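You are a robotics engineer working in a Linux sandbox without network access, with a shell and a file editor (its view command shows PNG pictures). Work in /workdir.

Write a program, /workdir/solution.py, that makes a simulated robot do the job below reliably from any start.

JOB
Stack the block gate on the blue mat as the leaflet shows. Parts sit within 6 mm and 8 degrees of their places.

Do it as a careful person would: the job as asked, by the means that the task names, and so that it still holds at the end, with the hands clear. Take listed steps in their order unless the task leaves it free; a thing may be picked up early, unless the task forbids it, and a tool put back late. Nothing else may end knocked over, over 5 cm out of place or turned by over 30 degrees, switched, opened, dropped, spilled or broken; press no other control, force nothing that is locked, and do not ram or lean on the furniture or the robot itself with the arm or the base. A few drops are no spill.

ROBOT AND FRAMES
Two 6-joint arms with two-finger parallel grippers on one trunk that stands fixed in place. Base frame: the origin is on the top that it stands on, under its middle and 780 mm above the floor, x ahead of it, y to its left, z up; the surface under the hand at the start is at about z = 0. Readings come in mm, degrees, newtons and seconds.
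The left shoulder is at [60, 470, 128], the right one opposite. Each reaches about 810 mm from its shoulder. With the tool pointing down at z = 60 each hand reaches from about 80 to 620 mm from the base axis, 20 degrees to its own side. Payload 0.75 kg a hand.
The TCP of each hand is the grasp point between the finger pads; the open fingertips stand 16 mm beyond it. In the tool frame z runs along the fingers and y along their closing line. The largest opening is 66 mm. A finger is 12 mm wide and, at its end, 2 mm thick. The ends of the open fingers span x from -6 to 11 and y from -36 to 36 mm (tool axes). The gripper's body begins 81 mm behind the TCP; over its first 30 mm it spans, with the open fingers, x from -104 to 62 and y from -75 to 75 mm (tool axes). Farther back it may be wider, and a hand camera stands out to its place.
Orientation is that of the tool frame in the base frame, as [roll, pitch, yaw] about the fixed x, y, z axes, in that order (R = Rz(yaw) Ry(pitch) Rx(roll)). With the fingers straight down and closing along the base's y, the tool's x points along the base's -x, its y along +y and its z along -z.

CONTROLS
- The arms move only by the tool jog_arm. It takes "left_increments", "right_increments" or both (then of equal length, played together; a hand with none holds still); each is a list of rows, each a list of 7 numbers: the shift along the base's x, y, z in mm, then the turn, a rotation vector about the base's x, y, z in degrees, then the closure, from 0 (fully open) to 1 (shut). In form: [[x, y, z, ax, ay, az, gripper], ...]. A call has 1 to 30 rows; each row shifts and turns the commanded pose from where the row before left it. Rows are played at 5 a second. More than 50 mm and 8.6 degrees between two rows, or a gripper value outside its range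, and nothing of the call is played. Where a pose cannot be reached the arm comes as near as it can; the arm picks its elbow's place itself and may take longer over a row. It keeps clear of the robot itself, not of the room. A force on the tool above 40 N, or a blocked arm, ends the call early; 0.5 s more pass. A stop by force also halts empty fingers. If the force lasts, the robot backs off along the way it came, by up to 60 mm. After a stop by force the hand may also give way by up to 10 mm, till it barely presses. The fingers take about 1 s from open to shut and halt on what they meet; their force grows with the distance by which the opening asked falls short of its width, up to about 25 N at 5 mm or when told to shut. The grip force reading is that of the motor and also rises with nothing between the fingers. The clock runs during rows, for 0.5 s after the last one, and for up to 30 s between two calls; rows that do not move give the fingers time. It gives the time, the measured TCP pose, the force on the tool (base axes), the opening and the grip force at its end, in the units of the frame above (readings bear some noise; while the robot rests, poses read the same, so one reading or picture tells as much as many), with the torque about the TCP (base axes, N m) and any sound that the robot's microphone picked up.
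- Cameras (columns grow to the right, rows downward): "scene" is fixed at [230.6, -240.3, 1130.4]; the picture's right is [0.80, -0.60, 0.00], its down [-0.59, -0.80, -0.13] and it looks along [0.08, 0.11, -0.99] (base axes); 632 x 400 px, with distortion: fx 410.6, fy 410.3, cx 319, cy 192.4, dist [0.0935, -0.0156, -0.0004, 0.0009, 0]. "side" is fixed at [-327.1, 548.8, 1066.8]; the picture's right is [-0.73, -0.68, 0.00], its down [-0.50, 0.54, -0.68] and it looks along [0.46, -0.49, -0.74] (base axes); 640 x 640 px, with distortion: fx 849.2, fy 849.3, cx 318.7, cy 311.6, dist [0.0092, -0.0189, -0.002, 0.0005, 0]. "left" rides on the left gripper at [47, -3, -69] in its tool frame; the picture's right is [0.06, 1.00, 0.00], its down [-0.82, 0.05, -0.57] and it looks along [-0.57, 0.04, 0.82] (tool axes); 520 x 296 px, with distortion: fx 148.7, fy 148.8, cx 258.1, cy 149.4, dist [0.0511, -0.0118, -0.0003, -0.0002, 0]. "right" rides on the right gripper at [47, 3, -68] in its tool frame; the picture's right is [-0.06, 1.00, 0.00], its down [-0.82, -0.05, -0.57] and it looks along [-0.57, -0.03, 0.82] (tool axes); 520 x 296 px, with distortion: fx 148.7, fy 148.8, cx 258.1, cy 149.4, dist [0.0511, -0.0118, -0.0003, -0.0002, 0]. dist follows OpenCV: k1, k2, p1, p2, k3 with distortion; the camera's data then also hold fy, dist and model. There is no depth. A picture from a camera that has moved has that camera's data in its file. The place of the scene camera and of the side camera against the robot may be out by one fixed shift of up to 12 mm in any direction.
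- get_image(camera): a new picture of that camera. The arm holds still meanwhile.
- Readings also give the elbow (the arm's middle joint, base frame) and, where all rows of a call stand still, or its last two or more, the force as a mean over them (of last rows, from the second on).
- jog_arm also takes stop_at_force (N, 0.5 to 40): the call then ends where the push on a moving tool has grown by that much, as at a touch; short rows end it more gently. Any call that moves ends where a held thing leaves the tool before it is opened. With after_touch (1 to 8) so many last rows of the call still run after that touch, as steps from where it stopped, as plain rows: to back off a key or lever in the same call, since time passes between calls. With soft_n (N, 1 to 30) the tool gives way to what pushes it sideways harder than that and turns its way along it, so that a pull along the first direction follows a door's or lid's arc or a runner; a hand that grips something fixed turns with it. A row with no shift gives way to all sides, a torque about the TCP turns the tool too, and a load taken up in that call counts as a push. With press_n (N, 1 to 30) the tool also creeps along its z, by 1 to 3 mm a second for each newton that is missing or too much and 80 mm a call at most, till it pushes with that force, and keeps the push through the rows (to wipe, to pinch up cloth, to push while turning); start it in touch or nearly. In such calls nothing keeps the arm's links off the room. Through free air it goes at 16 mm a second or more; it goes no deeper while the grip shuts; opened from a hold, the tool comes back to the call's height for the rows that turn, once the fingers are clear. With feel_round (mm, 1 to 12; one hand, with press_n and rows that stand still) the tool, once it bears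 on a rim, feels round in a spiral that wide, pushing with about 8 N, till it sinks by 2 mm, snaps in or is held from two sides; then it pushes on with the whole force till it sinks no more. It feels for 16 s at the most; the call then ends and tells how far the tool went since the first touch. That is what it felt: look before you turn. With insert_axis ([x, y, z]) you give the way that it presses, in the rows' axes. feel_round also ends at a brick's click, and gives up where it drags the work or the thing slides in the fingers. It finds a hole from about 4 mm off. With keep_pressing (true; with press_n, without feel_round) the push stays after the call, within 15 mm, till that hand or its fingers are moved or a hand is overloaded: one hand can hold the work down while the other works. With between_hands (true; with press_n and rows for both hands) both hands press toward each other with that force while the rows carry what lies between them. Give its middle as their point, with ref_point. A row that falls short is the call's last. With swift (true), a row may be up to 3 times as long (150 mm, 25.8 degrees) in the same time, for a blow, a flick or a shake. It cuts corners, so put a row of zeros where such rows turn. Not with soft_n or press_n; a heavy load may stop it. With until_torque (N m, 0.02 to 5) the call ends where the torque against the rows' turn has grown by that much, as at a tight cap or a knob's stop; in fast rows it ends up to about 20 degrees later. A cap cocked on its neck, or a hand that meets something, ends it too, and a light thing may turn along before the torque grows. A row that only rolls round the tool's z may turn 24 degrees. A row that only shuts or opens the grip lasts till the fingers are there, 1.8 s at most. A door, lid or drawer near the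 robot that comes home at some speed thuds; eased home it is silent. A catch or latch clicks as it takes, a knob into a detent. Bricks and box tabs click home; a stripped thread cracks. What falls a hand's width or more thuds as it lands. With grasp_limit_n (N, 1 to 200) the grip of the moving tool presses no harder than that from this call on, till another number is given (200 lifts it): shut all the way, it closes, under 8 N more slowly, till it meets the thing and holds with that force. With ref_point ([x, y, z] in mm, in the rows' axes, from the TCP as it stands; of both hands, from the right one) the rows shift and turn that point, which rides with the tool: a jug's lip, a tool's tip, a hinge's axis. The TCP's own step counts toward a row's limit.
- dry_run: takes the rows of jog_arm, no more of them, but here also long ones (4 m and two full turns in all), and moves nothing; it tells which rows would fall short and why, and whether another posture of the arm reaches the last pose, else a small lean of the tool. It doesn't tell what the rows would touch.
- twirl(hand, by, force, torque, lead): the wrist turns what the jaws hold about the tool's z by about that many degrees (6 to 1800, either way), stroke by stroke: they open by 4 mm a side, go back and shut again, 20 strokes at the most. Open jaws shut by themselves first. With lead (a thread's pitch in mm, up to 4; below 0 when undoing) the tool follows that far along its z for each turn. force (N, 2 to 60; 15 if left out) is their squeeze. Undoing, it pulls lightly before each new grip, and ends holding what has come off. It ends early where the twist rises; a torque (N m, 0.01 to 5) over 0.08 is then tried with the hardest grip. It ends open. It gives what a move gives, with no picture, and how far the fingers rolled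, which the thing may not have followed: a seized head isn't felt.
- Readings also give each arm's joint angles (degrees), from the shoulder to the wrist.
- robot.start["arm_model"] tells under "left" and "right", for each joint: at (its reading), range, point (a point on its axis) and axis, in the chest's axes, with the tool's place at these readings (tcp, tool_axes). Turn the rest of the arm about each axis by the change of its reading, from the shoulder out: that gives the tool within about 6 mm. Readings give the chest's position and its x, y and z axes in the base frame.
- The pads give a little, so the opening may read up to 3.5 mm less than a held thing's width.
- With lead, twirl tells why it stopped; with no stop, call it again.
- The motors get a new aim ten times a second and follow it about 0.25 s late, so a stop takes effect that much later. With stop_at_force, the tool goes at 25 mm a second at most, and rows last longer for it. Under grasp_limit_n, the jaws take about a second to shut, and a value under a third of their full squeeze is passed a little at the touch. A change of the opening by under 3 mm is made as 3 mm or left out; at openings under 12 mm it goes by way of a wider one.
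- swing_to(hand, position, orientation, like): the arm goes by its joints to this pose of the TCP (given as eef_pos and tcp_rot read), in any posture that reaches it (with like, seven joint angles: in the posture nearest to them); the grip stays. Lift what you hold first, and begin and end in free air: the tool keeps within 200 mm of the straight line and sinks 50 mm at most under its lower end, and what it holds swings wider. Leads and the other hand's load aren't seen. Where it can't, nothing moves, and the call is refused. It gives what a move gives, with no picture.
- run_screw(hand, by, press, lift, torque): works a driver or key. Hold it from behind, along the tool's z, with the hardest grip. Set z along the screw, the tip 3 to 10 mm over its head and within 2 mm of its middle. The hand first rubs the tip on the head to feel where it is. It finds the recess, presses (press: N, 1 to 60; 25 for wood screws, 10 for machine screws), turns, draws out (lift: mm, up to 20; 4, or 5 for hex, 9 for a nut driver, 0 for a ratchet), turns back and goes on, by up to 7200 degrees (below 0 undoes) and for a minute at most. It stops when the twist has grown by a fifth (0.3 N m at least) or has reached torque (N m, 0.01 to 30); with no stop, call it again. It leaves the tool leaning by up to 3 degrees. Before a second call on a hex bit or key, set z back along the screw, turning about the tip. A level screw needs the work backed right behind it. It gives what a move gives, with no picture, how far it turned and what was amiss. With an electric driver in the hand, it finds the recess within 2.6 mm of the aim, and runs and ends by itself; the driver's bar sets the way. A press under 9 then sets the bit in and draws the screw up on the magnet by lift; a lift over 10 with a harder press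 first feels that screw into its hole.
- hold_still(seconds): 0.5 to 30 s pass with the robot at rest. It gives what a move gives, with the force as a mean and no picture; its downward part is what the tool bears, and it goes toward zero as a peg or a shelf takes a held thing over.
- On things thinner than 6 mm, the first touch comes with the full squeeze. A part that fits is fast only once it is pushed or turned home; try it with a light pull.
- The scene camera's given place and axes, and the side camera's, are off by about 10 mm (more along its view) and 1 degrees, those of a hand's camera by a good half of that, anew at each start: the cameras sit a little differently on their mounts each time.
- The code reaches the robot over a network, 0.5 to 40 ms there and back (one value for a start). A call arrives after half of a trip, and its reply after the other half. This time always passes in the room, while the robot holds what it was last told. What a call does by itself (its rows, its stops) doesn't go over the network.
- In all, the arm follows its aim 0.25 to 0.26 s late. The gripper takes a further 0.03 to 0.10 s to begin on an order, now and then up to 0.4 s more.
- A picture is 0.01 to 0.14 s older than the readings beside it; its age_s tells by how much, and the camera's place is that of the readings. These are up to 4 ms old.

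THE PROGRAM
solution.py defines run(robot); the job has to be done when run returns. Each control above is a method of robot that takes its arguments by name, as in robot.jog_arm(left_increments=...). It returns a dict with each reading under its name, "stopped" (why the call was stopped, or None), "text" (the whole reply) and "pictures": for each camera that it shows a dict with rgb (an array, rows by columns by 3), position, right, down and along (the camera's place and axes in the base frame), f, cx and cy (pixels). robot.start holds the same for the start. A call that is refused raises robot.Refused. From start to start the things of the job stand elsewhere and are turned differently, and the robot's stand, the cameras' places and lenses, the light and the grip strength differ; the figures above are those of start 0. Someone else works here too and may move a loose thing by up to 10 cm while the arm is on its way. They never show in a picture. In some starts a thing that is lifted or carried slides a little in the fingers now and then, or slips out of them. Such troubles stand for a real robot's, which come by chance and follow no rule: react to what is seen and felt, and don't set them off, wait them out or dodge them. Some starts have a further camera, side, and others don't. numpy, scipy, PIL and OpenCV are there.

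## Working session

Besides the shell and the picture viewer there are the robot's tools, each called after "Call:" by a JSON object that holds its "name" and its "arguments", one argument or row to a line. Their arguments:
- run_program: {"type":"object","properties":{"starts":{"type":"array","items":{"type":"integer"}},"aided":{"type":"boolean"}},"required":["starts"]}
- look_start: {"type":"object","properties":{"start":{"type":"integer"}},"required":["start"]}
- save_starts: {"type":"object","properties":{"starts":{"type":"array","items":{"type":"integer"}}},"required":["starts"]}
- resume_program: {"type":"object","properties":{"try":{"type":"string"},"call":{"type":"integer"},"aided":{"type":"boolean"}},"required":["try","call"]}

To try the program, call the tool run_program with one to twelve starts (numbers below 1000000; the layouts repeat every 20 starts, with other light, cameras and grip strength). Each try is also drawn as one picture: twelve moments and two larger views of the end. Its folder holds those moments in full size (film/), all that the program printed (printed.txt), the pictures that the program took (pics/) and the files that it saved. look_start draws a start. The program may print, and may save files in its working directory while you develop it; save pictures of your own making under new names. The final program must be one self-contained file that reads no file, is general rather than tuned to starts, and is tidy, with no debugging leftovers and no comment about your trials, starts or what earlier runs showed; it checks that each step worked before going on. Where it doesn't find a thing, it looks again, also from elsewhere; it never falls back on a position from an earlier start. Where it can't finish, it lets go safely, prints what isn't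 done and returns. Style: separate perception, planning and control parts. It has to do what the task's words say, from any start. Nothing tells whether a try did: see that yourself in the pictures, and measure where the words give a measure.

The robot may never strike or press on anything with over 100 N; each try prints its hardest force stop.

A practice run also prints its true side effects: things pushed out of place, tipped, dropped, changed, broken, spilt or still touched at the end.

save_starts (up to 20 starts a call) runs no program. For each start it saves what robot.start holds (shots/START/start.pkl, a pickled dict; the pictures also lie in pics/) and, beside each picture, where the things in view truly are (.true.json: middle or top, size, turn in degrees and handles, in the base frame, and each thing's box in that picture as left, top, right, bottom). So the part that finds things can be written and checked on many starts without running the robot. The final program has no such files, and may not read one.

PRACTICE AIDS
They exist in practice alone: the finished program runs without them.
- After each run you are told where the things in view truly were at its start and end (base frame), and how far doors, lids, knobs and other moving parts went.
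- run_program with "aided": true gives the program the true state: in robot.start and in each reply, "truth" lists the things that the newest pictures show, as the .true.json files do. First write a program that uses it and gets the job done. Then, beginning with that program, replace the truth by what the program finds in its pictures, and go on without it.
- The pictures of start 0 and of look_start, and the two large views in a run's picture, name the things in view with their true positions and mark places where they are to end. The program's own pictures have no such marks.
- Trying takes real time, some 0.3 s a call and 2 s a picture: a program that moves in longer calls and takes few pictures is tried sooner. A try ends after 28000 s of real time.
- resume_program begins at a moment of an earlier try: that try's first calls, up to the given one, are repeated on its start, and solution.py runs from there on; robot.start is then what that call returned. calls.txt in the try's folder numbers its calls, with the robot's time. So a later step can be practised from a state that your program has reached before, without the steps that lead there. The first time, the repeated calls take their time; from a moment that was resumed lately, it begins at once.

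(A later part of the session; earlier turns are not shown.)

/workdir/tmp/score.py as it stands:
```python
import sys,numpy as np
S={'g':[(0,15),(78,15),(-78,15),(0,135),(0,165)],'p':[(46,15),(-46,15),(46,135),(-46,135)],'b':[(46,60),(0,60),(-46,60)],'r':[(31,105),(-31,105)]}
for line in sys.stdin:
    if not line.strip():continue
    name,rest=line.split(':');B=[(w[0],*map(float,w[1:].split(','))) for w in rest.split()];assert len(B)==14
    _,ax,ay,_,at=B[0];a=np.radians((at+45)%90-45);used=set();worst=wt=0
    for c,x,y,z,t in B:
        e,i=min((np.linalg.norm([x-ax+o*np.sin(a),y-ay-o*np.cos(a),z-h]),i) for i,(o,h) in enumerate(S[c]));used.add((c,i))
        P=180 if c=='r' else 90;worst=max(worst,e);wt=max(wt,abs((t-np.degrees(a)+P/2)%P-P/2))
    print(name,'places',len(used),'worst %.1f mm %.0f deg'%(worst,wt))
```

Call:
{"name": "run_program", "arguments": {
  "starts": [61240,73522,84763,190085,255306,318427,402648,577713,633858,748161,861004,999995]
}}

```text
start 61240: the program ran to its end; ended at 439 s after 333 calls; force stops 0; side effects: none; picture: runs/020_start61240/film.png
truly, at the start (base frame, mm): green block middle [322.0, 3.0, 15.0], turned -180.0 degrees; purple block middle [519.0, -261.0, 15.0], turned -167.0 degrees; purple block middle [414.0, -372.0, 15.0], turned -160.0 degrees; green block middle [282.0, 283.0, 15.0], turned -168.0 degrees; green block middle [470.0, -359.0, 15.0], turned -180.0 degrees; long blue block middle [420.0, -95.0, 30.0], turned 170.0 degrees; long blue block middle [348.0, 243.0, 30.0], turned 168.0 degrees; long blue block middle [487.0, -166.0, 30.0], turned 179.0 degrees; long red block middle [294.0, -382.0, 15.0], turned 178.0 degrees; long red block middle [240.0, -254.0, 15.0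], turned 174.0 degrees; green block middle [263.0, 223.0, 15.0], turned -175.0 degrees; purple block middle [268.0, 178.0, 15.0], turned -173.0 degrees; purple block middle [199.0, 328.0, 15.0], turned 153.0 degrees; green block middle [202.0, 239.0, 15.0], turned -169.0 degrees; round peg middle [415.0, 300.0, 30.0], turned 180.0 degrees; orange block middle [400.0, -446.0, 15.0], turned -179.0 degrees
truly, at the end (base frame, mm): green block middle [322.0, 3.0, 15.0], turned -180.0 degrees; purple block middle [322.0, -44.0, 15.0], turned -89.0 degrees; purple block middle [323.0, -44.0, 135.0], turned 0.0 degrees; green block middle [320.0, 82.0, 15.0], turned -179.0 degrees; green block middle [322.0, -76.0, 15.0], turned -89.0 degrees; long blue block middle [321.0, 1.0, 60.0], turned -180.0 degrees; long blue block middle [321.0, 49.0, 60.0], turned 90.0 degrees; long blue block middle [322.0, -44.0, 60.0], turned -90.0 degrees; long red block middle [321.0, 34.0, 105.0], turned -180.0 degrees; long red block middle [322.0, -30.0, 105.0], turned -180.0 degrees; green block middle [322.0, 4.0, 135.0], turned 90.0 degrees; purple block middle [321.0, 49.0, 15.0], turned -179.0 degrees; purple block middle [321.0, 49.0, 135.0], turned 91.0 degrees; green block middle [321.0, 4.0, 165.0], turned -179.0 degrees; block scale tare button middle [199.0, 415.0, 19.0], slid to -0.0 (shut 0.0, open 2.0); round peg middle [415.0, 300.0, 30.0], turned 180.0 degrees
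truly, parts that move: block scale tare button slides from 0 (shut) to 2 (open) mm: -0 at the start, -0 to -0 on the way, -0 at the end
The gate is stacked.

start 73522: the program ran to its end; ended at 433 s after 321 calls; force stops 0; side effects: none; picture: runs/020_start73522/film.png
truly, at the start (base frame, mm): green block middle [304.0, 3.0, 15.0], turned 175.0 degrees; purple block middle [551.0, -301.0, 15.0], turned 157.0 degrees; purple block middle [415.0, -237.0, 15.0], turned 175.0 degrees; green block middle [349.0, 185.0, 15.0], turned 160.0 degrees; green block middle [505.0, -374.0, 15.0], turned 155.0 degrees; long blue block middle [562.0, -198.0, 30.0], turned -171.0 degrees; long blue block middle [343.0, 282.0, 30.0], turned -169.0 degrees; long blue block middle [490.0, -160.0, 30.0], turned -132.0 degrees; long red block middle [362.0, -340.0, 15.0], turned 157.0 degrees; long red block middle [249.0, -357.0, 15.0], turned -178.0 degrees; green block middle [268.0, 227.0, 15.0], turned 179.0 degrees; purple block middle [268.0, 183.0, 15.0], turned -179.0 degrees; purple block middle [254.0, 319.0, 15.0], turned 172.0 degrees; green block middle [174.0, 161.0, 15.0], turned -157.0 degrees; long orange block middle [301.0, -152.0, 15.0], turned -179.0 degrees; round peg middle [415.0, 235.0, 30.0], turned 180.0 degrees
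truly, at the end (base frame, mm): green block middle [305.0, 2.0, 15.0], turned 175.0 degrees; purple block middle [301.0, -44.0, 135.0], turned -95.0 degrees; purple block middle [300.0, -45.0, 15.0], turned -96.0 degrees; green block middle [312.0, 82.0, 15.0], turned 85.0 degrees; green block middle [297.0, -77.0, 15.0], turned -95.0 degrees; long blue block middle [300.0, -44.0, 60.0], turned -95.0 degrees; long blue block middle [309.0, 48.0, 60.0], turned 84.0 degrees; long blue block middle [304.0, 1.0, 60.0], turned -95.0 degrees; long red block middle [307.0, 33.0, 105.0], turned 175.0 degrees; long red block middle [302.0, -29.0, 105.0], turned 175.0 degrees; green block middle [305.0, 2.0, 135.0], turned 175.0 degrees; purple block middle [308.0, 49.0, 15.0], turned 175.0 degrees; purple block middle [309.0, 48.0, 135.0], turned 175.0 degrees; green block middle [304.0, 3.0, 165.0], turned -95.0 degrees; round peg middle [415.0, 300.0, 30.0], turned 180.0 degrees; block scale middle [285.0, 470.0, 9.0], turned -90.0 degrees
truly, parts that move: block scale tare button slides from 0 (shut) to 2 (open) mm: -0 at the start, -0 to -0 on the way, -0 at the end
The gate is stacked.

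start 84763: the program ran to its end; ended at 430 s after 325 calls; force stops 0; side effects: none; picture: runs/020_start84763/film.png
truly, at the start (base frame, mm): green block middle [277.0, 16.0, 15.0], turned 169.0 degrees; purple block middle [434.0, -328.0, 15.0], turned 170.0 degrees; purple block middle [467.0, -261.0, 15.0], turned 165.0 degrees; green block middle [280.0, 311.0, 15.0], turned -179.0 degrees; green block middle [513.0, -365.0, 15.0], turned -155.0 degrees; long blue block middle [585.0, -256.0, 30.0], turned -150.0 degrees; long blue block middle [321.0, 239.0, 30.0], turned 174.0 degrees; long blue block middle [379.0, -105.0, 30.0], turned -155.0 degrees; long red block middle [301.0, -435.0, 15.0], turned -148.0 degrees; long red block middle [372.0, -336.0, 15.0], turned -155.0 degrees; green block middle [263.0, 243.0, 15.0], turned 174.0 degrees; purple block middle [259.0, 199.0, 15.0], turned 176.0 degrees; purple block middle [205.0, 320.0, 15.0], turned 171.0 degrees; green block middle [190.0, 231.0, 15.0], turned -161.0 degrees; round peg middle [415.0, 235.0, 30.0], turned 180.0 degrees; round peg middle [415.0, 300.0, 30.0], turned 180.0 degrees
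truly, at the end (base frame, mm): green block middle [277.0, 16.0, 15.0], turned 169.0 degrees; purple block middle [268.0, -30.0, 135.0], turned -101.0 degrees; purple block middle [268.0, -30.0, 15.0], turned -101.0 degrees; green block middle [277.0, 15.0, 165.0], turned 169.0 degrees; green block middle [262.0, -62.0, 15.0], turned -101.0 degrees; long blue block middle [268.0, -30.0, 60.0], turned -101.0 degrees; long blue block middle [286.0, 61.0, 60.0], turned 79.0 degrees; long blue block middle [278.0, 15.0, 60.0], turned -101.0 degrees; long red block middle [283.0, 46.0, 105.0], turned 169.0 degrees; long red block middle [271.0, -16.0, 105.0], turned 169.0 degrees; green block middle [277.0, 15.0, 135.0], turned 169.0 degrees; purple block middle [286.0, 61.0, 15.0], turned 169.0 degrees; purple block middle [286.0, 60.0, 135.0], turned 79.0 degrees; green block middle [293.0, 93.0, 15.0], turned 169.0 degrees; block scale tare button middle [199.0, 415.0, 19.0], slid to -0.0 (shut 0.0, open 2.0); round peg middle [415.0, 300.0, 30.0], turned 180.0 degrees
truly, parts that move: block scale tare button slides from 0 (shut) to 2 (open) mm: -0 at the start, -0 to -0 on the way, -0 at the end
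The gate is stacked.

start 190085: the program ran to its end; ended at 457 s after 338 calls; force stops 0; side effects: none; picture: runs/020_start190085/film.png
truly, at the start (base frame, mm): green block middle [265.0, -4.0, 15.0], turned -170.0 degrees; purple block middle [441.0, -174.0, 15.0], turned 171.0 degrees; purple block middle [312.0, -237.0, 15.0], turned 142.0 degrees; green block middle [268.0, 188.0, 15.0], turned 158.0 degrees; green block middle [504.0, -339.0, 15.0], turned -154.0 degrees; long blue block middle [568.0, -247.0, 30.0], turned 171.0 degrees; long blue block middle [342.0, 219.0, 30.0], turned 170.0 degrees; long blue block middle [365.0, -134.0, 30.0], turned 177.0 degrees; long red block middle [281.0, -365.0, 15.0], turned 179.0 degrees; long red block middle [369.0, -335.0, 15.0], turned 175.0 degrees; green block middle [169.0, 203.0, 15.0], turned -165.0 degrees; purple block middle [181.0, 160.0, 15.0], turned -163.0 degrees; purple block middle [277.0, 309.0, 15.0], turned 177.0 degrees; green block middle [199.0, 279.0, 15.0], turned 154.0 degrees; long orange block middle [301.0, -152.0, 15.0], turned -179.0 degrees; round peg middle [415.0, 235.0, 30.0], turned 180.0 degrees
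truly, at the end (base frame, mm): green block middle [265.0, -4.0, 15.0], turned -170.0 degrees; purple block middle [274.0, -49.0, 135.0], turned -80.0 degrees; purple block middle [274.0, -48.0, 15.0], turned -169.0 degrees; green block middle [250.0, 75.0, 15.0], turned 101.0 degrees; green block middle [280.0, -81.0, 15.0], turned -80.0 degrees; long blue block middle [274.0, -48.0, 60.0], turned -79.0 degrees; long blue block middle [256.0, 41.0, 60.0], turned 100.0 degrees; long blue block middle [264.0, -4.0, 60.0], turned -169.0 degrees; long red block middle [260.0, 27.0, 105.0], turned -169.0 degrees; long red block middle [271.0, -36.0, 105.0], turned -170.0 degrees; green block middle [265.0, -3.0, 165.0], turned -79.0 degrees; purple block middle [256.0, 42.0, 15.0], turned -169.0 degrees; purple block middle [256.0, 42.0, 135.0], turned 101.0 degrees; green block middle [265.0, -4.0, 135.0], turned -169.0 degrees; block scale tare button middle [199.0, 415.0, 19.0], slid to -0.0 (shut 0.0, open 2.0); round peg middle [415.0, 300.0, 30.0], turned 180.0 degrees
truly, parts that move: block scale tare button slides from 0 (shut) to 2 (open) mm: -0 at the start, -0 to -0 on the way, -0 at the end
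The gate is stacked.

start 255306: the program ran to its end; ended at 450 s after 335 calls; force stops 0; side effects: none; picture: runs/020_start255306/film.png
truly, at the start (base frame, mm): green block middle [308.0, 13.0, 15.0], turned 174.0 degrees; purple block middle [447.0, -380.0, 15.0], turned 180.0 degrees; purple block middle [336.0, -218.0, 15.0], turned 180.0 degrees; green block middle [358.0, 312.0, 15.0], turned 153.0 degrees; green block middle [544.0, -362.0, 15.0], turned 172.0 degrees; long blue block middle [610.0, -206.0, 30.0], turned 173.0 degrees; long blue block middle [201.0, 180.0, 30.0], turned 177.0 degrees; long blue block middle [498.0, -197.0, 30.0], turned -174.0 degrees; long red block middle [381.0, -320.0, 15.0], turned 143.0 degrees; long red block middle [278.0, -272.0, 15.0], turned -177.0 degrees; green block middle [276.0, 239.0, 15.0], turned 178.0 degrees; purple block middle [275.0, 194.0, 15.0], turned -180.0 degrees; purple block middle [191.0, 313.0, 15.0], turned -150.0 degrees; green block middle [183.0, 240.0, 15.0], turned -175.0 degrees; long orange block middle [301.0, -152.0, 15.0], turned -179.0 degrees; sorting tray middle [570.0, 25.0, 16.0], turned 178.0 degrees
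truly, at the end (base frame, mm): green block middle [308.0, 14.0, 15.0], turned 174.0 degrees; purple block middle [303.0, -32.0, 135.0], turned -97.0 degrees; purple block middle [304.0, -32.0, 15.0], turned -97.0 degrees; green block middle [308.0, 13.0, 135.0], turned 84.0 degrees; green block middle [299.0, -65.0, 15.0], turned -96.0 degrees; long blue block middle [303.0, -32.0, 60.0], turned -97.0 degrees; long blue block middle [313.0, 60.0, 60.0], turned 174.0 degrees; long blue block middle [309.0, 14.0, 60.0], turned -97.0 degrees; long red block middle [311.0, 45.0, 105.0], turned 174.0 degrees; long red block middle [304.0, -18.0, 105.0], turned 173.0 degrees; green block middle [317.0, 91.0, 15.0], turned 173.0 degrees; purple block middle [313.0, 59.0, 135.0], turned 174.0 degrees; purple block middle [313.0, 60.0, 15.0], turned 173.0 degrees; green block middle [308.0, 13.0, 165.0], turned 84.0 degrees; block scale tare button middle [199.0, 415.0, 19.0], slid to -0.0 (shut 0.0, open 2.0); round peg middle [415.0, 300.0, 30.0], turned 180.0 degrees
truly, parts that move: block scale tare button slides from 0 (shut) to 2 (open) mm: -0 at the start, -0 to -0 on the way, -0 at the end
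The gate is stacked.

start 318427: the program ran to its end; ended at 429 s after 331 calls; force stops 0; side effects: none; picture: runs/020_start318427/film.png
truly, at the start (base frame, mm): green block middle [324.0, 11.0, 15.0], turned 179.0 degrees; purple block middle [413.0, -184.0, 15.0], turned -155.0 degrees; purple block middle [404.0, -301.0, 15.0], turned -178.0 degrees; green block middle [274.0, 287.0, 15.0], turned -170.0 degrees; green block middle [480.0, -303.0, 15.0], turned 157.0 degrees; long blue block middle [505.0, -184.0, 30.0], turned 162.0 degrees; long blue block middle [361.0, 291.0, 30.0], turned -173.0 degrees; long blue block middle [353.0, -254.0, 30.0], turned -169.0 degrees; long red block middle [279.0, -372.0, 15.0], turned 178.0 degrees; long red block middle [398.0, -367.0, 15.0], turned 157.0 degrees; green block middle [272.0, 232.0, 15.0], turned -177.0 degrees; purple block middle [275.0, 188.0, 15.0], turned -175.0 degrees; purple block middle [187.0, 321.0, 15.0], turned -179.0 degrees; green block middle [193.0, 197.0, 15.0], turned -151.0 degrees; long orange block middle [301.0, -152.0, 15.0], turned -179.0 degrees; round peg middle [415.0, 235.0, 30.0], turned 180.0 degrees
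truly, at the end (base frame, mm): green block middle [324.0, 11.0, 15.0], turned 179.0 degrees; purple block middle [323.0, -36.0, 15.0], turned 178.0 degrees; purple block middle [324.0, -36.0, 135.0], turned 178.0 degrees; green block middle [324.0, 11.0, 165.0], turned 179.0 degrees; green block middle [322.0, -69.0, 15.0], turned 178.0 degrees; long blue block middle [323.0, -36.0, 60.0], turned 178.0 degrees; long blue block middle [326.0, 57.0, 60.0], turned 89.0 degrees; long blue block middle [325.0, 10.0, 60.0], turned -91.0 degrees; long red block middle [325.0, -21.0, 105.0], turned 178.0 degrees; long red block middle [326.0, 42.0, 105.0], turned 179.0 degrees; green block middle [324.0, 11.0, 135.0], turned 179.0 degrees; purple block middle [325.0, 58.0, 15.0], turned 179.0 degrees; purple block middle [325.0, 57.0, 135.0], turned 179.0 degrees; green block middle [325.0, 90.0, 15.0], turned 179.0 degrees; block scale tare button middle [199.0, 415.0, 19.0], slid to -0.0 (shut 0.0, open 2.0); round peg middle [415.0, 300.0, 30.0], turned 180.0 degrees
truly, parts that move: block scale tare button slides from 0 (shut) to 2 (open) mm: -0 at the start, -0 to -0 on the way, -0 at the end
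The gate is stacked.

start 402648: the program ran to its end; ended at 449 s after 337 calls; force stops 0; side effects: none; picture: runs/020_start402648/film.png
truly, at the start (base frame, mm): green block middle [317.0, 17.0, 15.0], turned 175.0 degrees; purple block middle [552.0, -271.0, 15.0], turned -174.0 degrees; purple block middle [433.0, -243.0, 15.0], turned 161.0 degrees; green block middle [203.0, 175.0, 15.0], turned -144.0 degrees; green block middle [521.0, -394.0, 15.0], turned 161.0 degrees; long blue block middle [469.0, -125.0, 30.0], turned -144.0 degrees; long blue block middle [385.0, 177.0, 30.0], turned 170.0 degrees; long blue block middle [355.0, -145.0, 30.0], turned -165.0 degrees; long red block middle [266.0, -387.0, 15.0], turned 166.0 degrees; long red block middle [402.0, -325.0, 15.0], turned -149.0 degrees; green block middle [278.0, 241.0, 15.0], turned -180.0 degrees; purple block middle [278.0, 197.0, 15.0], turned -178.0 degrees; purple block middle [286.0, 291.0, 15.0], turned 177.0 degrees; green block middle [223.0, 297.0, 15.0], turned -157.0 degrees; round peg middle [415.0, 235.0, 30.0], turned 180.0 degrees; round peg middle [415.0, 300.0, 30.0], turned 180.0 degrees
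truly, at the end (base frame, mm): green block middle [317.0, 17.0, 15.0], turned 175.0 degrees; purple block middle [313.0, -29.0, 135.0], turned -95.0 degrees; purple block middle [314.0, -29.0, 15.0], turned -95.0 degrees; green block middle [323.0, 96.0, 15.0], turned 175.0 degrees; green block middle [310.0, -62.0, 15.0], turned 175.0 degrees; long blue block middle [317.0, 17.0, 60.0], turned -95.0 degrees; long blue block middle [321.0, 64.0, 60.0], turned 86.0 degrees; long blue block middle [313.0, -29.0, 60.0], turned -95.0 degrees; long red block middle [315.0, -16.0, 105.0], turned 175.0 degrees; long red block middle [321.0, 48.0, 105.0], turned -5.0 degrees; green block middle [316.0, 18.0, 135.0], turned 175.0 degrees; purple block middle [321.0, 63.0, 15.0], turned 176.0 degrees; purple block middle [321.0, 63.0, 135.0], turned 175.0 degrees; green block middle [318.0, 18.0, 165.0], turned 85.0 degrees; block scale tare button middle [199.0, 415.0, 19.0], slid to -0.0 (shut 0.0, open 2.0); round peg middle [415.0, 300.0, 30.0], turned 180.0 degrees
truly, parts that move: block scale tare button slides from 0 (shut) to 2 (open) mm: -0 at the start, -0 to -0 on the way, -0 at the end
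The gate is stacked.

start 577713: the program ran to its end; ended at 453 s after 336 calls; force stops 0; side effects: none; picture: runs/020_start577713/film.png
truly, at the start (base frame, mm): green block middle [315.0, 23.0, 15.0], turned 176.0 degrees; purple block middle [489.0, -277.0, 15.0], turned 172.0 degrees; purple block middle [463.0, -387.0, 15.0], turned -156.0 degrees; green block middle [262.0, 309.0, 15.0], turned -167.0 degrees; green block middle [386.0, -367.0, 15.0], turned -156.0 degrees; long blue block middle [554.0, -214.0, 30.0], turned -154.0 degrees; long blue block middle [349.0, 219.0, 30.0], turned -138.0 degrees; long blue block middle [434.0, -140.0, 30.0], turned 178.0 degrees; long red block middle [339.0, -449.0, 15.0], turned -178.0 degrees; long red block middle [234.0, -338.0, 15.0], turned -155.0 degrees; green block middle [272.0, 246.0, 15.0], turned -179.0 degrees; purple block middle [273.0, 202.0, 15.0], turned -177.0 degrees; purple block middle [171.0, 310.0, 15.0], turned 169.0 degrees; green block middle [212.0, 254.0, 15.0], turned 167.0 degrees; block box lid middle [498.0, 450.0, 72.0], turned to -0.0 degrees (shut 0.0, open 104.0); round peg middle [415.0, 300.0, 30.0], turned 180.0 degrees
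truly, at the end (base frame, mm): green block middle [315.0, 23.0, 15.0], turned 176.0 degrees; purple block middle [313.0, -24.0, 15.0], turned 176.0 degrees; purple block middle [312.0, -24.0, 135.0], turned -4.0 degrees; green block middle [315.0, 23.0, 165.0], turned 86.0 degrees; green block middle [310.0, -56.0, 15.0], turned -94.0 degrees; long blue block middle [313.0, -24.0, 60.0], turned -94.0 degrees; long blue block middle [319.0, 69.0, 60.0], turned 176.0 degrees; long blue block middle [315.0, 23.0, 60.0], turned -94.0 degrees; long red block middle [313.0, -10.0, 105.0], turned -4.0 degrees; long red block middle [317.0, 53.0, 105.0], turned -3.0 degrees; green block middle [315.0, 24.0, 135.0], turned 176.0 degrees; purple block middle [318.0, 69.0, 135.0], turned 176.0 degrees; purple block middle [318.0, 68.0, 15.0], turned 86.0 degrees; green block middle [320.0, 101.0, 15.0], turned 87.0 degrees; block scale tare button middle [199.0, 415.0, 19.0], slid to -0.0 (shut 0.0, open 2.0); round peg middle [415.0, 300.0, 30.0], turned 180.0 degrees
truly, parts that move: block box lid turns from 0 (shut) to 104 (open) degrees: -0 at the start, -0 to -0 on the way, -0 at the end; block scale tare button slides from 0 (shut) to 2 (open) mm: -0 at the start, -0 to -0 on the way, -0 at the end
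The gate is stacked.

start 633858: the program ran to its end; ended at 434 s after 323 calls; force stops 0; side effects: none; picture: runs/020_start633858/film.png
truly, at the start (base frame, mm): green block middle [311.0, 9.0, 15.0], turned 175.0 degrees; purple block middle [572.0, -316.0, 15.0], turned 147.0 degrees; purple block middle [465.0, -219.0, 15.0], turned 150.0 degrees; green block middle [256.0, 291.0, 15.0], turned 160.0 degrees; green block middle [478.0, -378.0, 15.0], turned -167.0 degrees; long blue block middle [492.0, -115.0, 30.0], turned -153.0 degrees; long blue block middle [367.0, 174.0, 30.0], turned -166.0 degrees; long blue block middle [406.0, -188.0, 30.0], turned -158.0 degrees; long red block middle [370.0, -310.0, 15.0], turned -179.0 degrees; long red block middle [249.0, -264.0, 15.0], turned -150.0 degrees; green block middle [271.0, 233.0, 15.0], turned -180.0 degrees; purple block middle [272.0, 188.0, 15.0], turned -178.0 degrees; purple block middle [174.0, 309.0, 15.0], turned 179.0 degrees; green block middle [182.0, 167.0, 15.0], turned 171.0 degrees; round peg middle [415.0, 300.0, 30.0], turned 180.0 degrees; long orange block middle [301.0, -152.0, 15.0], turned -179.0 degrees
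truly, at the end (base frame, mm): green block middle [311.0, 9.0, 15.0], turned 175.0 degrees; purple block middle [307.0, -37.0, 135.0], turned 175.0 degrees; purple block middle [306.0, -38.0, 15.0], turned -95.0 degrees; green block middle [311.0, 8.0, 165.0], turned 86.0 degrees; green block middle [305.0, -70.0, 15.0], turned 175.0 degrees; long blue block middle [310.0, 8.0, 60.0], turned -95.0 degrees; long blue block middle [313.0, 56.0, 60.0], turned 176.0 degrees; long blue block middle [306.0, -37.0, 60.0], turned 175.0 degrees; long red block middle [309.0, -24.0, 105.0], turned 175.0 degrees; long red block middle [314.0, 39.0, 105.0], turned -4.0 degrees; green block middle [316.0, 87.0, 15.0], turned 175.0 degrees; purple block middle [315.0, 56.0, 15.0], turned 176.0 degrees; purple block middle [315.0, 54.0, 135.0], turned 86.0 degrees; green block middle [312.0, 9.0, 135.0], turned 85.0 degrees; block scale tare button middle [199.0, 415.0, 19.0], slid to -0.0 (shut 0.0, open 2.0); round peg middle [415.0, 300.0, 30.0], turned 180.0 degrees
truly, parts that move: block scale tare button slides from 0 (shut) to 2 (open) mm: -0 at the start, -0 to -0 on the way, -0 at the end
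The gate is stacked.

start 748161: the program ran to its end; ended at 426 s after 320 calls; force stops 0; side effects: none; picture: runs/020_start748161/film.png
truly, at the start (base frame, mm): green block middle [312.0, 31.0, 15.0], turned 177.0 degrees; purple block middle [462.0, -328.0, 15.0], turned 151.0 degrees; purple block middle [396.0, -315.0, 15.0], turned -161.0 degrees; green block middle [321.0, 212.0, 15.0], turned -153.0 degrees; green block middle [532.0, -323.0, 15.0], turned 177.0 degrees; long blue block middle [511.0, -160.0, 30.0], turned -155.0 degrees; long blue block middle [340.0, 278.0, 30.0], turned 159.0 degrees; long blue block middle [374.0, -174.0, 30.0], turned -144.0 degrees; long red block middle [318.0, -335.0, 15.0], turned -166.0 degrees; long red block middle [436.0, -171.0, 15.0], turned -157.0 degrees; green block middle [265.0, 254.0, 15.0], turned -178.0 degrees; purple block middle [267.0, 210.0, 15.0], turned -176.0 degrees; purple block middle [165.0, 309.0, 15.0], turned -143.0 degrees; green block middle [170.0, 251.0, 15.0], turned -174.0 degrees; block box lid middle [498.0, 450.0, 72.0], turned to -0.0 degrees (shut 0.0, open 104.0); orange block middle [400.0, -446.0, 15.0], turned -179.0 degrees
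truly, at the end (base frame, mm): green block middle [312.0, 32.0, 15.0], turned 177.0 degrees; purple block middle [309.0, -15.0, 15.0], turned -93.0 degrees; purple block middle [309.0, -15.0, 135.0], turned 177.0 degrees; green block middle [315.0, 110.0, 15.0], turned 87.0 degrees; green block middle [308.0, -48.0, 15.0], turned -93.0 degrees; long blue block middle [309.0, -16.0, 60.0], turned -93.0 degrees; long blue block middle [314.0, 78.0, 60.0], turned 87.0 degrees; long blue block middle [312.0, 31.0, 60.0], turned -93.0 degrees; long red block middle [310.0, -1.0, 105.0], turned 177.0 degrees; long red block middle [313.0, 63.0, 105.0], turned 177.0 degrees; green block middle [312.0, 31.0, 135.0], turned 177.0 degrees; purple block middle [314.0, 78.0, 135.0], turned 178.0 degrees; purple block middle [314.0, 78.0, 15.0], turned 177.0 degrees; green block middle [311.0, 32.0, 165.0], turned 88.0 degrees; block scale tare button middle [199.0, 415.0, 19.0], slid to -0.0 (shut 0.0, open 2.0); round peg middle [415.0, 300.0, 30.0], turned 180.0 degrees
truly, parts that move: block box lid turns from 0 (shut) to 104 (open) degrees: -0 at the start, -0 to -0 on the way, -0 at the end; block scale tare button slides from 0 (shut) to 2 (open) mm: -0 at the start, -0 to -0 on the way, -0 at the end
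The gate is stacked.

start 861004: the program ran to its end; ended at 437 s after 328 calls; force stops 0; side effects: none; picture: runs/020_start861004/film.png
truly, at the start (base frame, mm): green block middle [293.0, 13.0, 15.0], turned 173.0 degrees; purple block middle [457.0, -283.0, 15.0], turned -178.0 degrees; purple block middle [367.0, -230.0, 15.0], turned 172.0 degrees; green block middle [314.0, 184.0, 15.0], turned 173.0 degrees; green block middle [504.0, -317.0, 15.0], turned -178.0 degrees; long blue block middle [502.0, -167.0, 30.0], turned 151.0 degrees; long blue block middle [350.0, 298.0, 30.0], turned -166.0 degrees; long blue block middle [369.0, -114.0, 30.0], turned -149.0 degrees; long red block middle [405.0, -351.0, 15.0], turned 159.0 degrees; long red block middle [236.0, -270.0, 15.0], turned 175.0 degrees; green block middle [265.0, 239.0, 15.0], turned 177.0 degrees; purple block middle [264.0, 195.0, 15.0], turned 179.0 degrees; purple block middle [286.0, 300.0, 15.0], turned -169.0 degrees; green block middle [196.0, 264.0, 15.0], turned 170.0 degrees; long orange block middle [301.0, -152.0, 15.0], turned -179.0 degrees; round peg middle [415.0, 235.0, 30.0], turned 180.0 degrees
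truly, at the end (base frame, mm): green block middle [293.0, 13.0, 15.0], turned 172.0 degrees; purple block middle [289.0, -32.0, 135.0], turned -98.0 degrees; purple block middle [287.0, -32.0, 15.0], turned -98.0 degrees; green block middle [303.0, 92.0, 15.0], turned 83.0 degrees; green block middle [283.0, -66.0, 15.0], turned -97.0 degrees; long blue block middle [288.0, -34.0, 60.0], turned 172.0 degrees; long blue block middle [299.0, 60.0, 60.0], turned 83.0 degrees; long blue block middle [293.0, 13.0, 60.0], turned -98.0 degrees; long red block middle [298.0, 45.0, 105.0], turned 173.0 degrees; long red block middle [290.0, -19.0, 105.0], turned 173.0 degrees; green block middle [295.0, 15.0, 135.0], turned 172.0 degrees; purple block middle [299.0, 60.0, 135.0], turned 173.0 degrees; purple block middle [299.0, 60.0, 15.0], turned 83.0 degrees; green block middle [293.0, 14.0, 165.0], turned 173.0 degrees; block scale tare button middle [199.0, 415.0, 19.0], slid to -0.0 (shut 0.0, open 2.0); round peg middle [415.0, 300.0, 30.0], turned 180.0 degrees
truly, parts that move: block scale tare button slides from 0 (shut) to 2 (open) mm: -0 at the start, -0 to -0 on the way, -0 at the end
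The gate is stacked.

start 999995: the program ran to its end; ended at 433 s after 335 calls; force stops 0; side effects: none; picture: runs/020_start999995/film.png
truly, at the start (base frame, mm): green block middle [272.0, 2.0, 15.0], turned 170.0 degrees; purple block middle [479.0, -233.0, 15.0], turned -161.0 degrees; purple block middle [410.0, -313.0, 15.0], turned 159.0 degrees; green block middle [326.0, 311.0, 15.0], turned 179.0 degrees; green block middle [532.0, -348.0, 15.0], turned 178.0 degrees; long blue block middle [480.0, -174.0, 30.0], turned 144.0 degrees; long blue block middle [324.0, 261.0, 30.0], turned -171.0 degrees; long blue block middle [423.0, -156.0, 30.0], turned -127.0 degrees; long red block middle [335.0, -346.0, 15.0], turned -155.0 degrees; long red block middle [238.0, -315.0, 15.0], turned 150.0 degrees; green block middle [255.0, 229.0, 15.0], turned 174.0 degrees; purple block middle [252.0, 184.0, 15.0], turned 176.0 degrees; purple block middle [191.0, 168.0, 15.0], turned -179.0 degrees; green block middle [259.0, 294.0, 15.0], turned -154.0 degrees; long orange block middle [301.0, -152.0, 15.0], turned -179.0 degrees; round peg middle [415.0, 235.0, 30.0], turned -180.0 degrees
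truly, at the end (base frame, mm): green block middle [272.0, 2.0, 15.0], turned 170.0 degrees; purple block middle [263.0, -43.0, 135.0], turned -101.0 degrees; purple block middle [263.0, -44.0, 15.0], turned 169.0 degrees; green block middle [286.0, 79.0, 15.0], turned 170.0 degrees; green block middle [258.0, -75.0, 15.0], turned -101.0 degrees; long blue block middle [264.0, -43.0, 60.0], turned 169.0 degrees; long blue block middle [281.0, 47.0, 60.0], turned 170.0 degrees; long blue block middle [272.0, 2.0, 60.0], turned -10.0 degrees; long red block middle [278.0, 33.0, 105.0], turned -11.0 degrees; long red block middle [266.0, -29.0, 105.0], turned 169.0 degrees; green block middle [271.0, 2.0, 135.0], turned 170.0 degrees; purple block middle [280.0, 46.0, 135.0], turned 169.0 degrees; purple block middle [281.0, 48.0, 15.0], turned 79.0 degrees; green block middle [272.0, 2.0, 165.0], turned 169.0 degrees; block scale tare button middle [199.0, 415.0, 19.0], slid to -0.0 (shut 0.0, open 2.0); round peg middle [415.0, 300.0, 30.0], turned -180.0 degrees
truly, parts that move: block scale tare button slides from 0 (shut) to 2 (open) mm: -0 at the start, -0 to -0 on the way, -0 at the end
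The gate is stacked.
```

```bash
cd /workdir; python3 tmp/score.py <<'E'
61240:g322,3,15,-180 p322,-44,15,-89 p323,-44,135,0 g320,82,15,-179 g322,-76,15,-89 b321,1,60,-180 b321,49,60,90 b322,-44,60,-90 r321,34,105,-180 r322,-30,105,-180 g322,4,135,90 p321,49,15,-179 p321,49,135,91 g321,4,165,-179
73522:g305,2,15,175 p301,-44,135,-95 p300,-45,15,-96 g312,82,15,85 g297,-77,15,-95 b300,-44,60,-95 b309,48,60,84 b304,1,60,-95 r307,33,105,175 r302,-29,105,175 g305,2,135,175 p308,49,15,175 p309,48,135,175 g304,3,165,-95
84763:g277,16,15,169 p268,-30,135,-101 p268,-30,15,-101 g277,15,165,169 g262,-62,15,-101 b268,-30,60,-101 b286,61,60,79 b278,15,60,-101 r283,46,105,169 r271,-16,105,169 g277,15,135,169 p286,61,15,169 p286,60,135,79 g293,93,15,169
190085:g265,-4,15,-170 p274,-49,135,-80 p274,-48,15,-169 g250,75,15,101 g280,-81,15,-80 b274,-48,60,-79 b256,41,60,100 b264,-4,60,-169 r260,27,105,-169 r271,-36,105,-170 g265,-3,165,-79 p256,42,15,-169 p256,42,135,101 g265,-4,135,-169
255306:g308,14,15,174 p303,-32,135,-97 p304,-32,15,-97 g308,13,135,84 g299,-65,15,-96 b303,-32,60,-97 b313,60,60,174 b309,14,60,-97 r311,45,105,174 r304,-18,105,173 g317,91,15,173 p313,59,135,174 p313,60,15,173 g308,13,165,84
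318427:g324,11,15,179 p323,-36,15,178 p324,-36,135,178 g324,11,165,179 g322,-69,15,178 b323,-36,60,178 b326,57,60,89 b325,10,60,-91 r325,-21,105,178 r326,42,105,179 g324,11,135,179 p325,58,15,179 p325,57,135,179 g325,90,15,179
402648:g317,17,15,175 p313,-29,135,-95 p314,-29,15,-95 g323,96,15,175 g310,-62,15,175 b317,17,60,-95 b321,64,60,86 b313,-29,60,-95 r315,-16,105,175 r321,48,105,-5 g316,18,135,175 p321,63,15,176 p321,63,135,175 g318,18,165,85
577713:g315,23,15,176 p313,-24,15,176 p312,-24,135,-4 g315,23,165,86 g310,-56,15,-94 b313,-24,60,-94 b319,69,60,176 b315,23,60,-94 r313,-10,105,-4 r317,53,105,-3 g315,24,135,176 p318,69,135,176 p318,68,15,86 g320,101,15,87
633858:g311,9,15,175 p307,-37,135,175 p306,-38,15,-95 g311,8,165,86 g305,-70,15,175 b310,8,60,-95 b313,56,60,176 b306,-37,60,175 r309,-24,105,175 r314,39,105,-4 g316,87,15,175 p315,56,15,176 p315,54,135,86 g312,9,135,85
748161:g312,32,15,177 p309,-15,15,-93 p309,-15,135,177 g315,110,15,87 g308,-48,15,-93 b309,-16,60,-93 b314,78,60,87 b312,31,60,-93 r310,-1,105,177 r313,63,105,177 g312,31,135,177 p314,78,135,178 p314,78,15,177 g311,32,165,88
861004:g293,13,15,172 p289,-32,135,-98 p287,-32,15,-98 g303,92,15,83 g283,-66,15,-97 b288,-34,60,172 b299,60,60,83 b293,13,60,-98 r298,45,105,173 r290,-19,105,173 g295,15,135,172 p299,60,135,173 p299,60,15,83 g293,14,165,173
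999995:g272,2,15,170 p263,-43,135,-101 p263,-44,15,169 g286,79,15,170 g258,-75,15,-101 b264,-43,60,169 b281,47,60,170 b272,2,60,-10 r278,33,105,-11 r266,-29,105,169 g271,2,135,170 p280,46,135,169 p281,48,15,79 g272,2,165,169
E
cmp solution.py runs/020_start999995/solution.py && echo same file; md5sum solution.py; awk 'length>108' solution.py | wc -l; grep -n "pickle\|open(\|truth\|_LOG" solution.py; grep -c "" solution.py; cp -r src src_020
```

```text
61240 places 14 worst 2.2 mm 1 deg
73522 places 14 worst 2.3 mm 1 deg
84763 places 14 worst 1.6 mm 0 deg
190085 places 14 worst 2.6 mm 1 deg
255306 places 14 worst 1.7 mm 1 deg
318427 places 14 worst 2.1 mm 1 deg
402648 places 14 worst 2.2 mm 1 deg
577713 places 14 worst 2.1 mm 1 deg
633858 places 14 worst 2.3 mm 1 deg
748161 places 14 worst 2.1 mm 1 deg
861004 places 14 worst 2.8 mm 1 deg
999995 places 14 worst 1.3 mm 1 deg
same file
97cd0a7153f209b33dca6406e75731ab  solution.py
0
1750
```

View /workdir/runs/020_start999995/film.png

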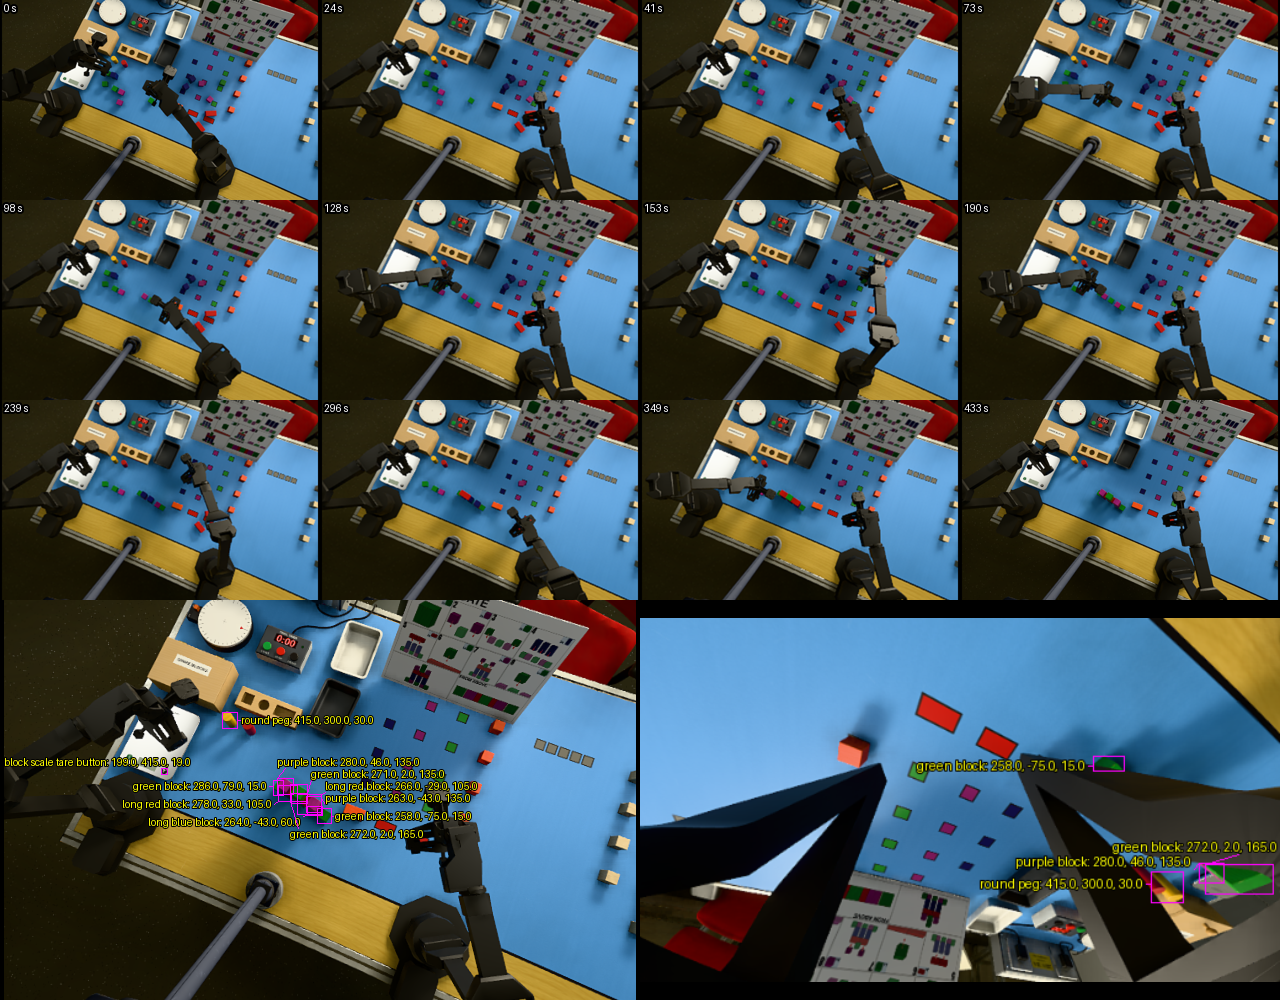

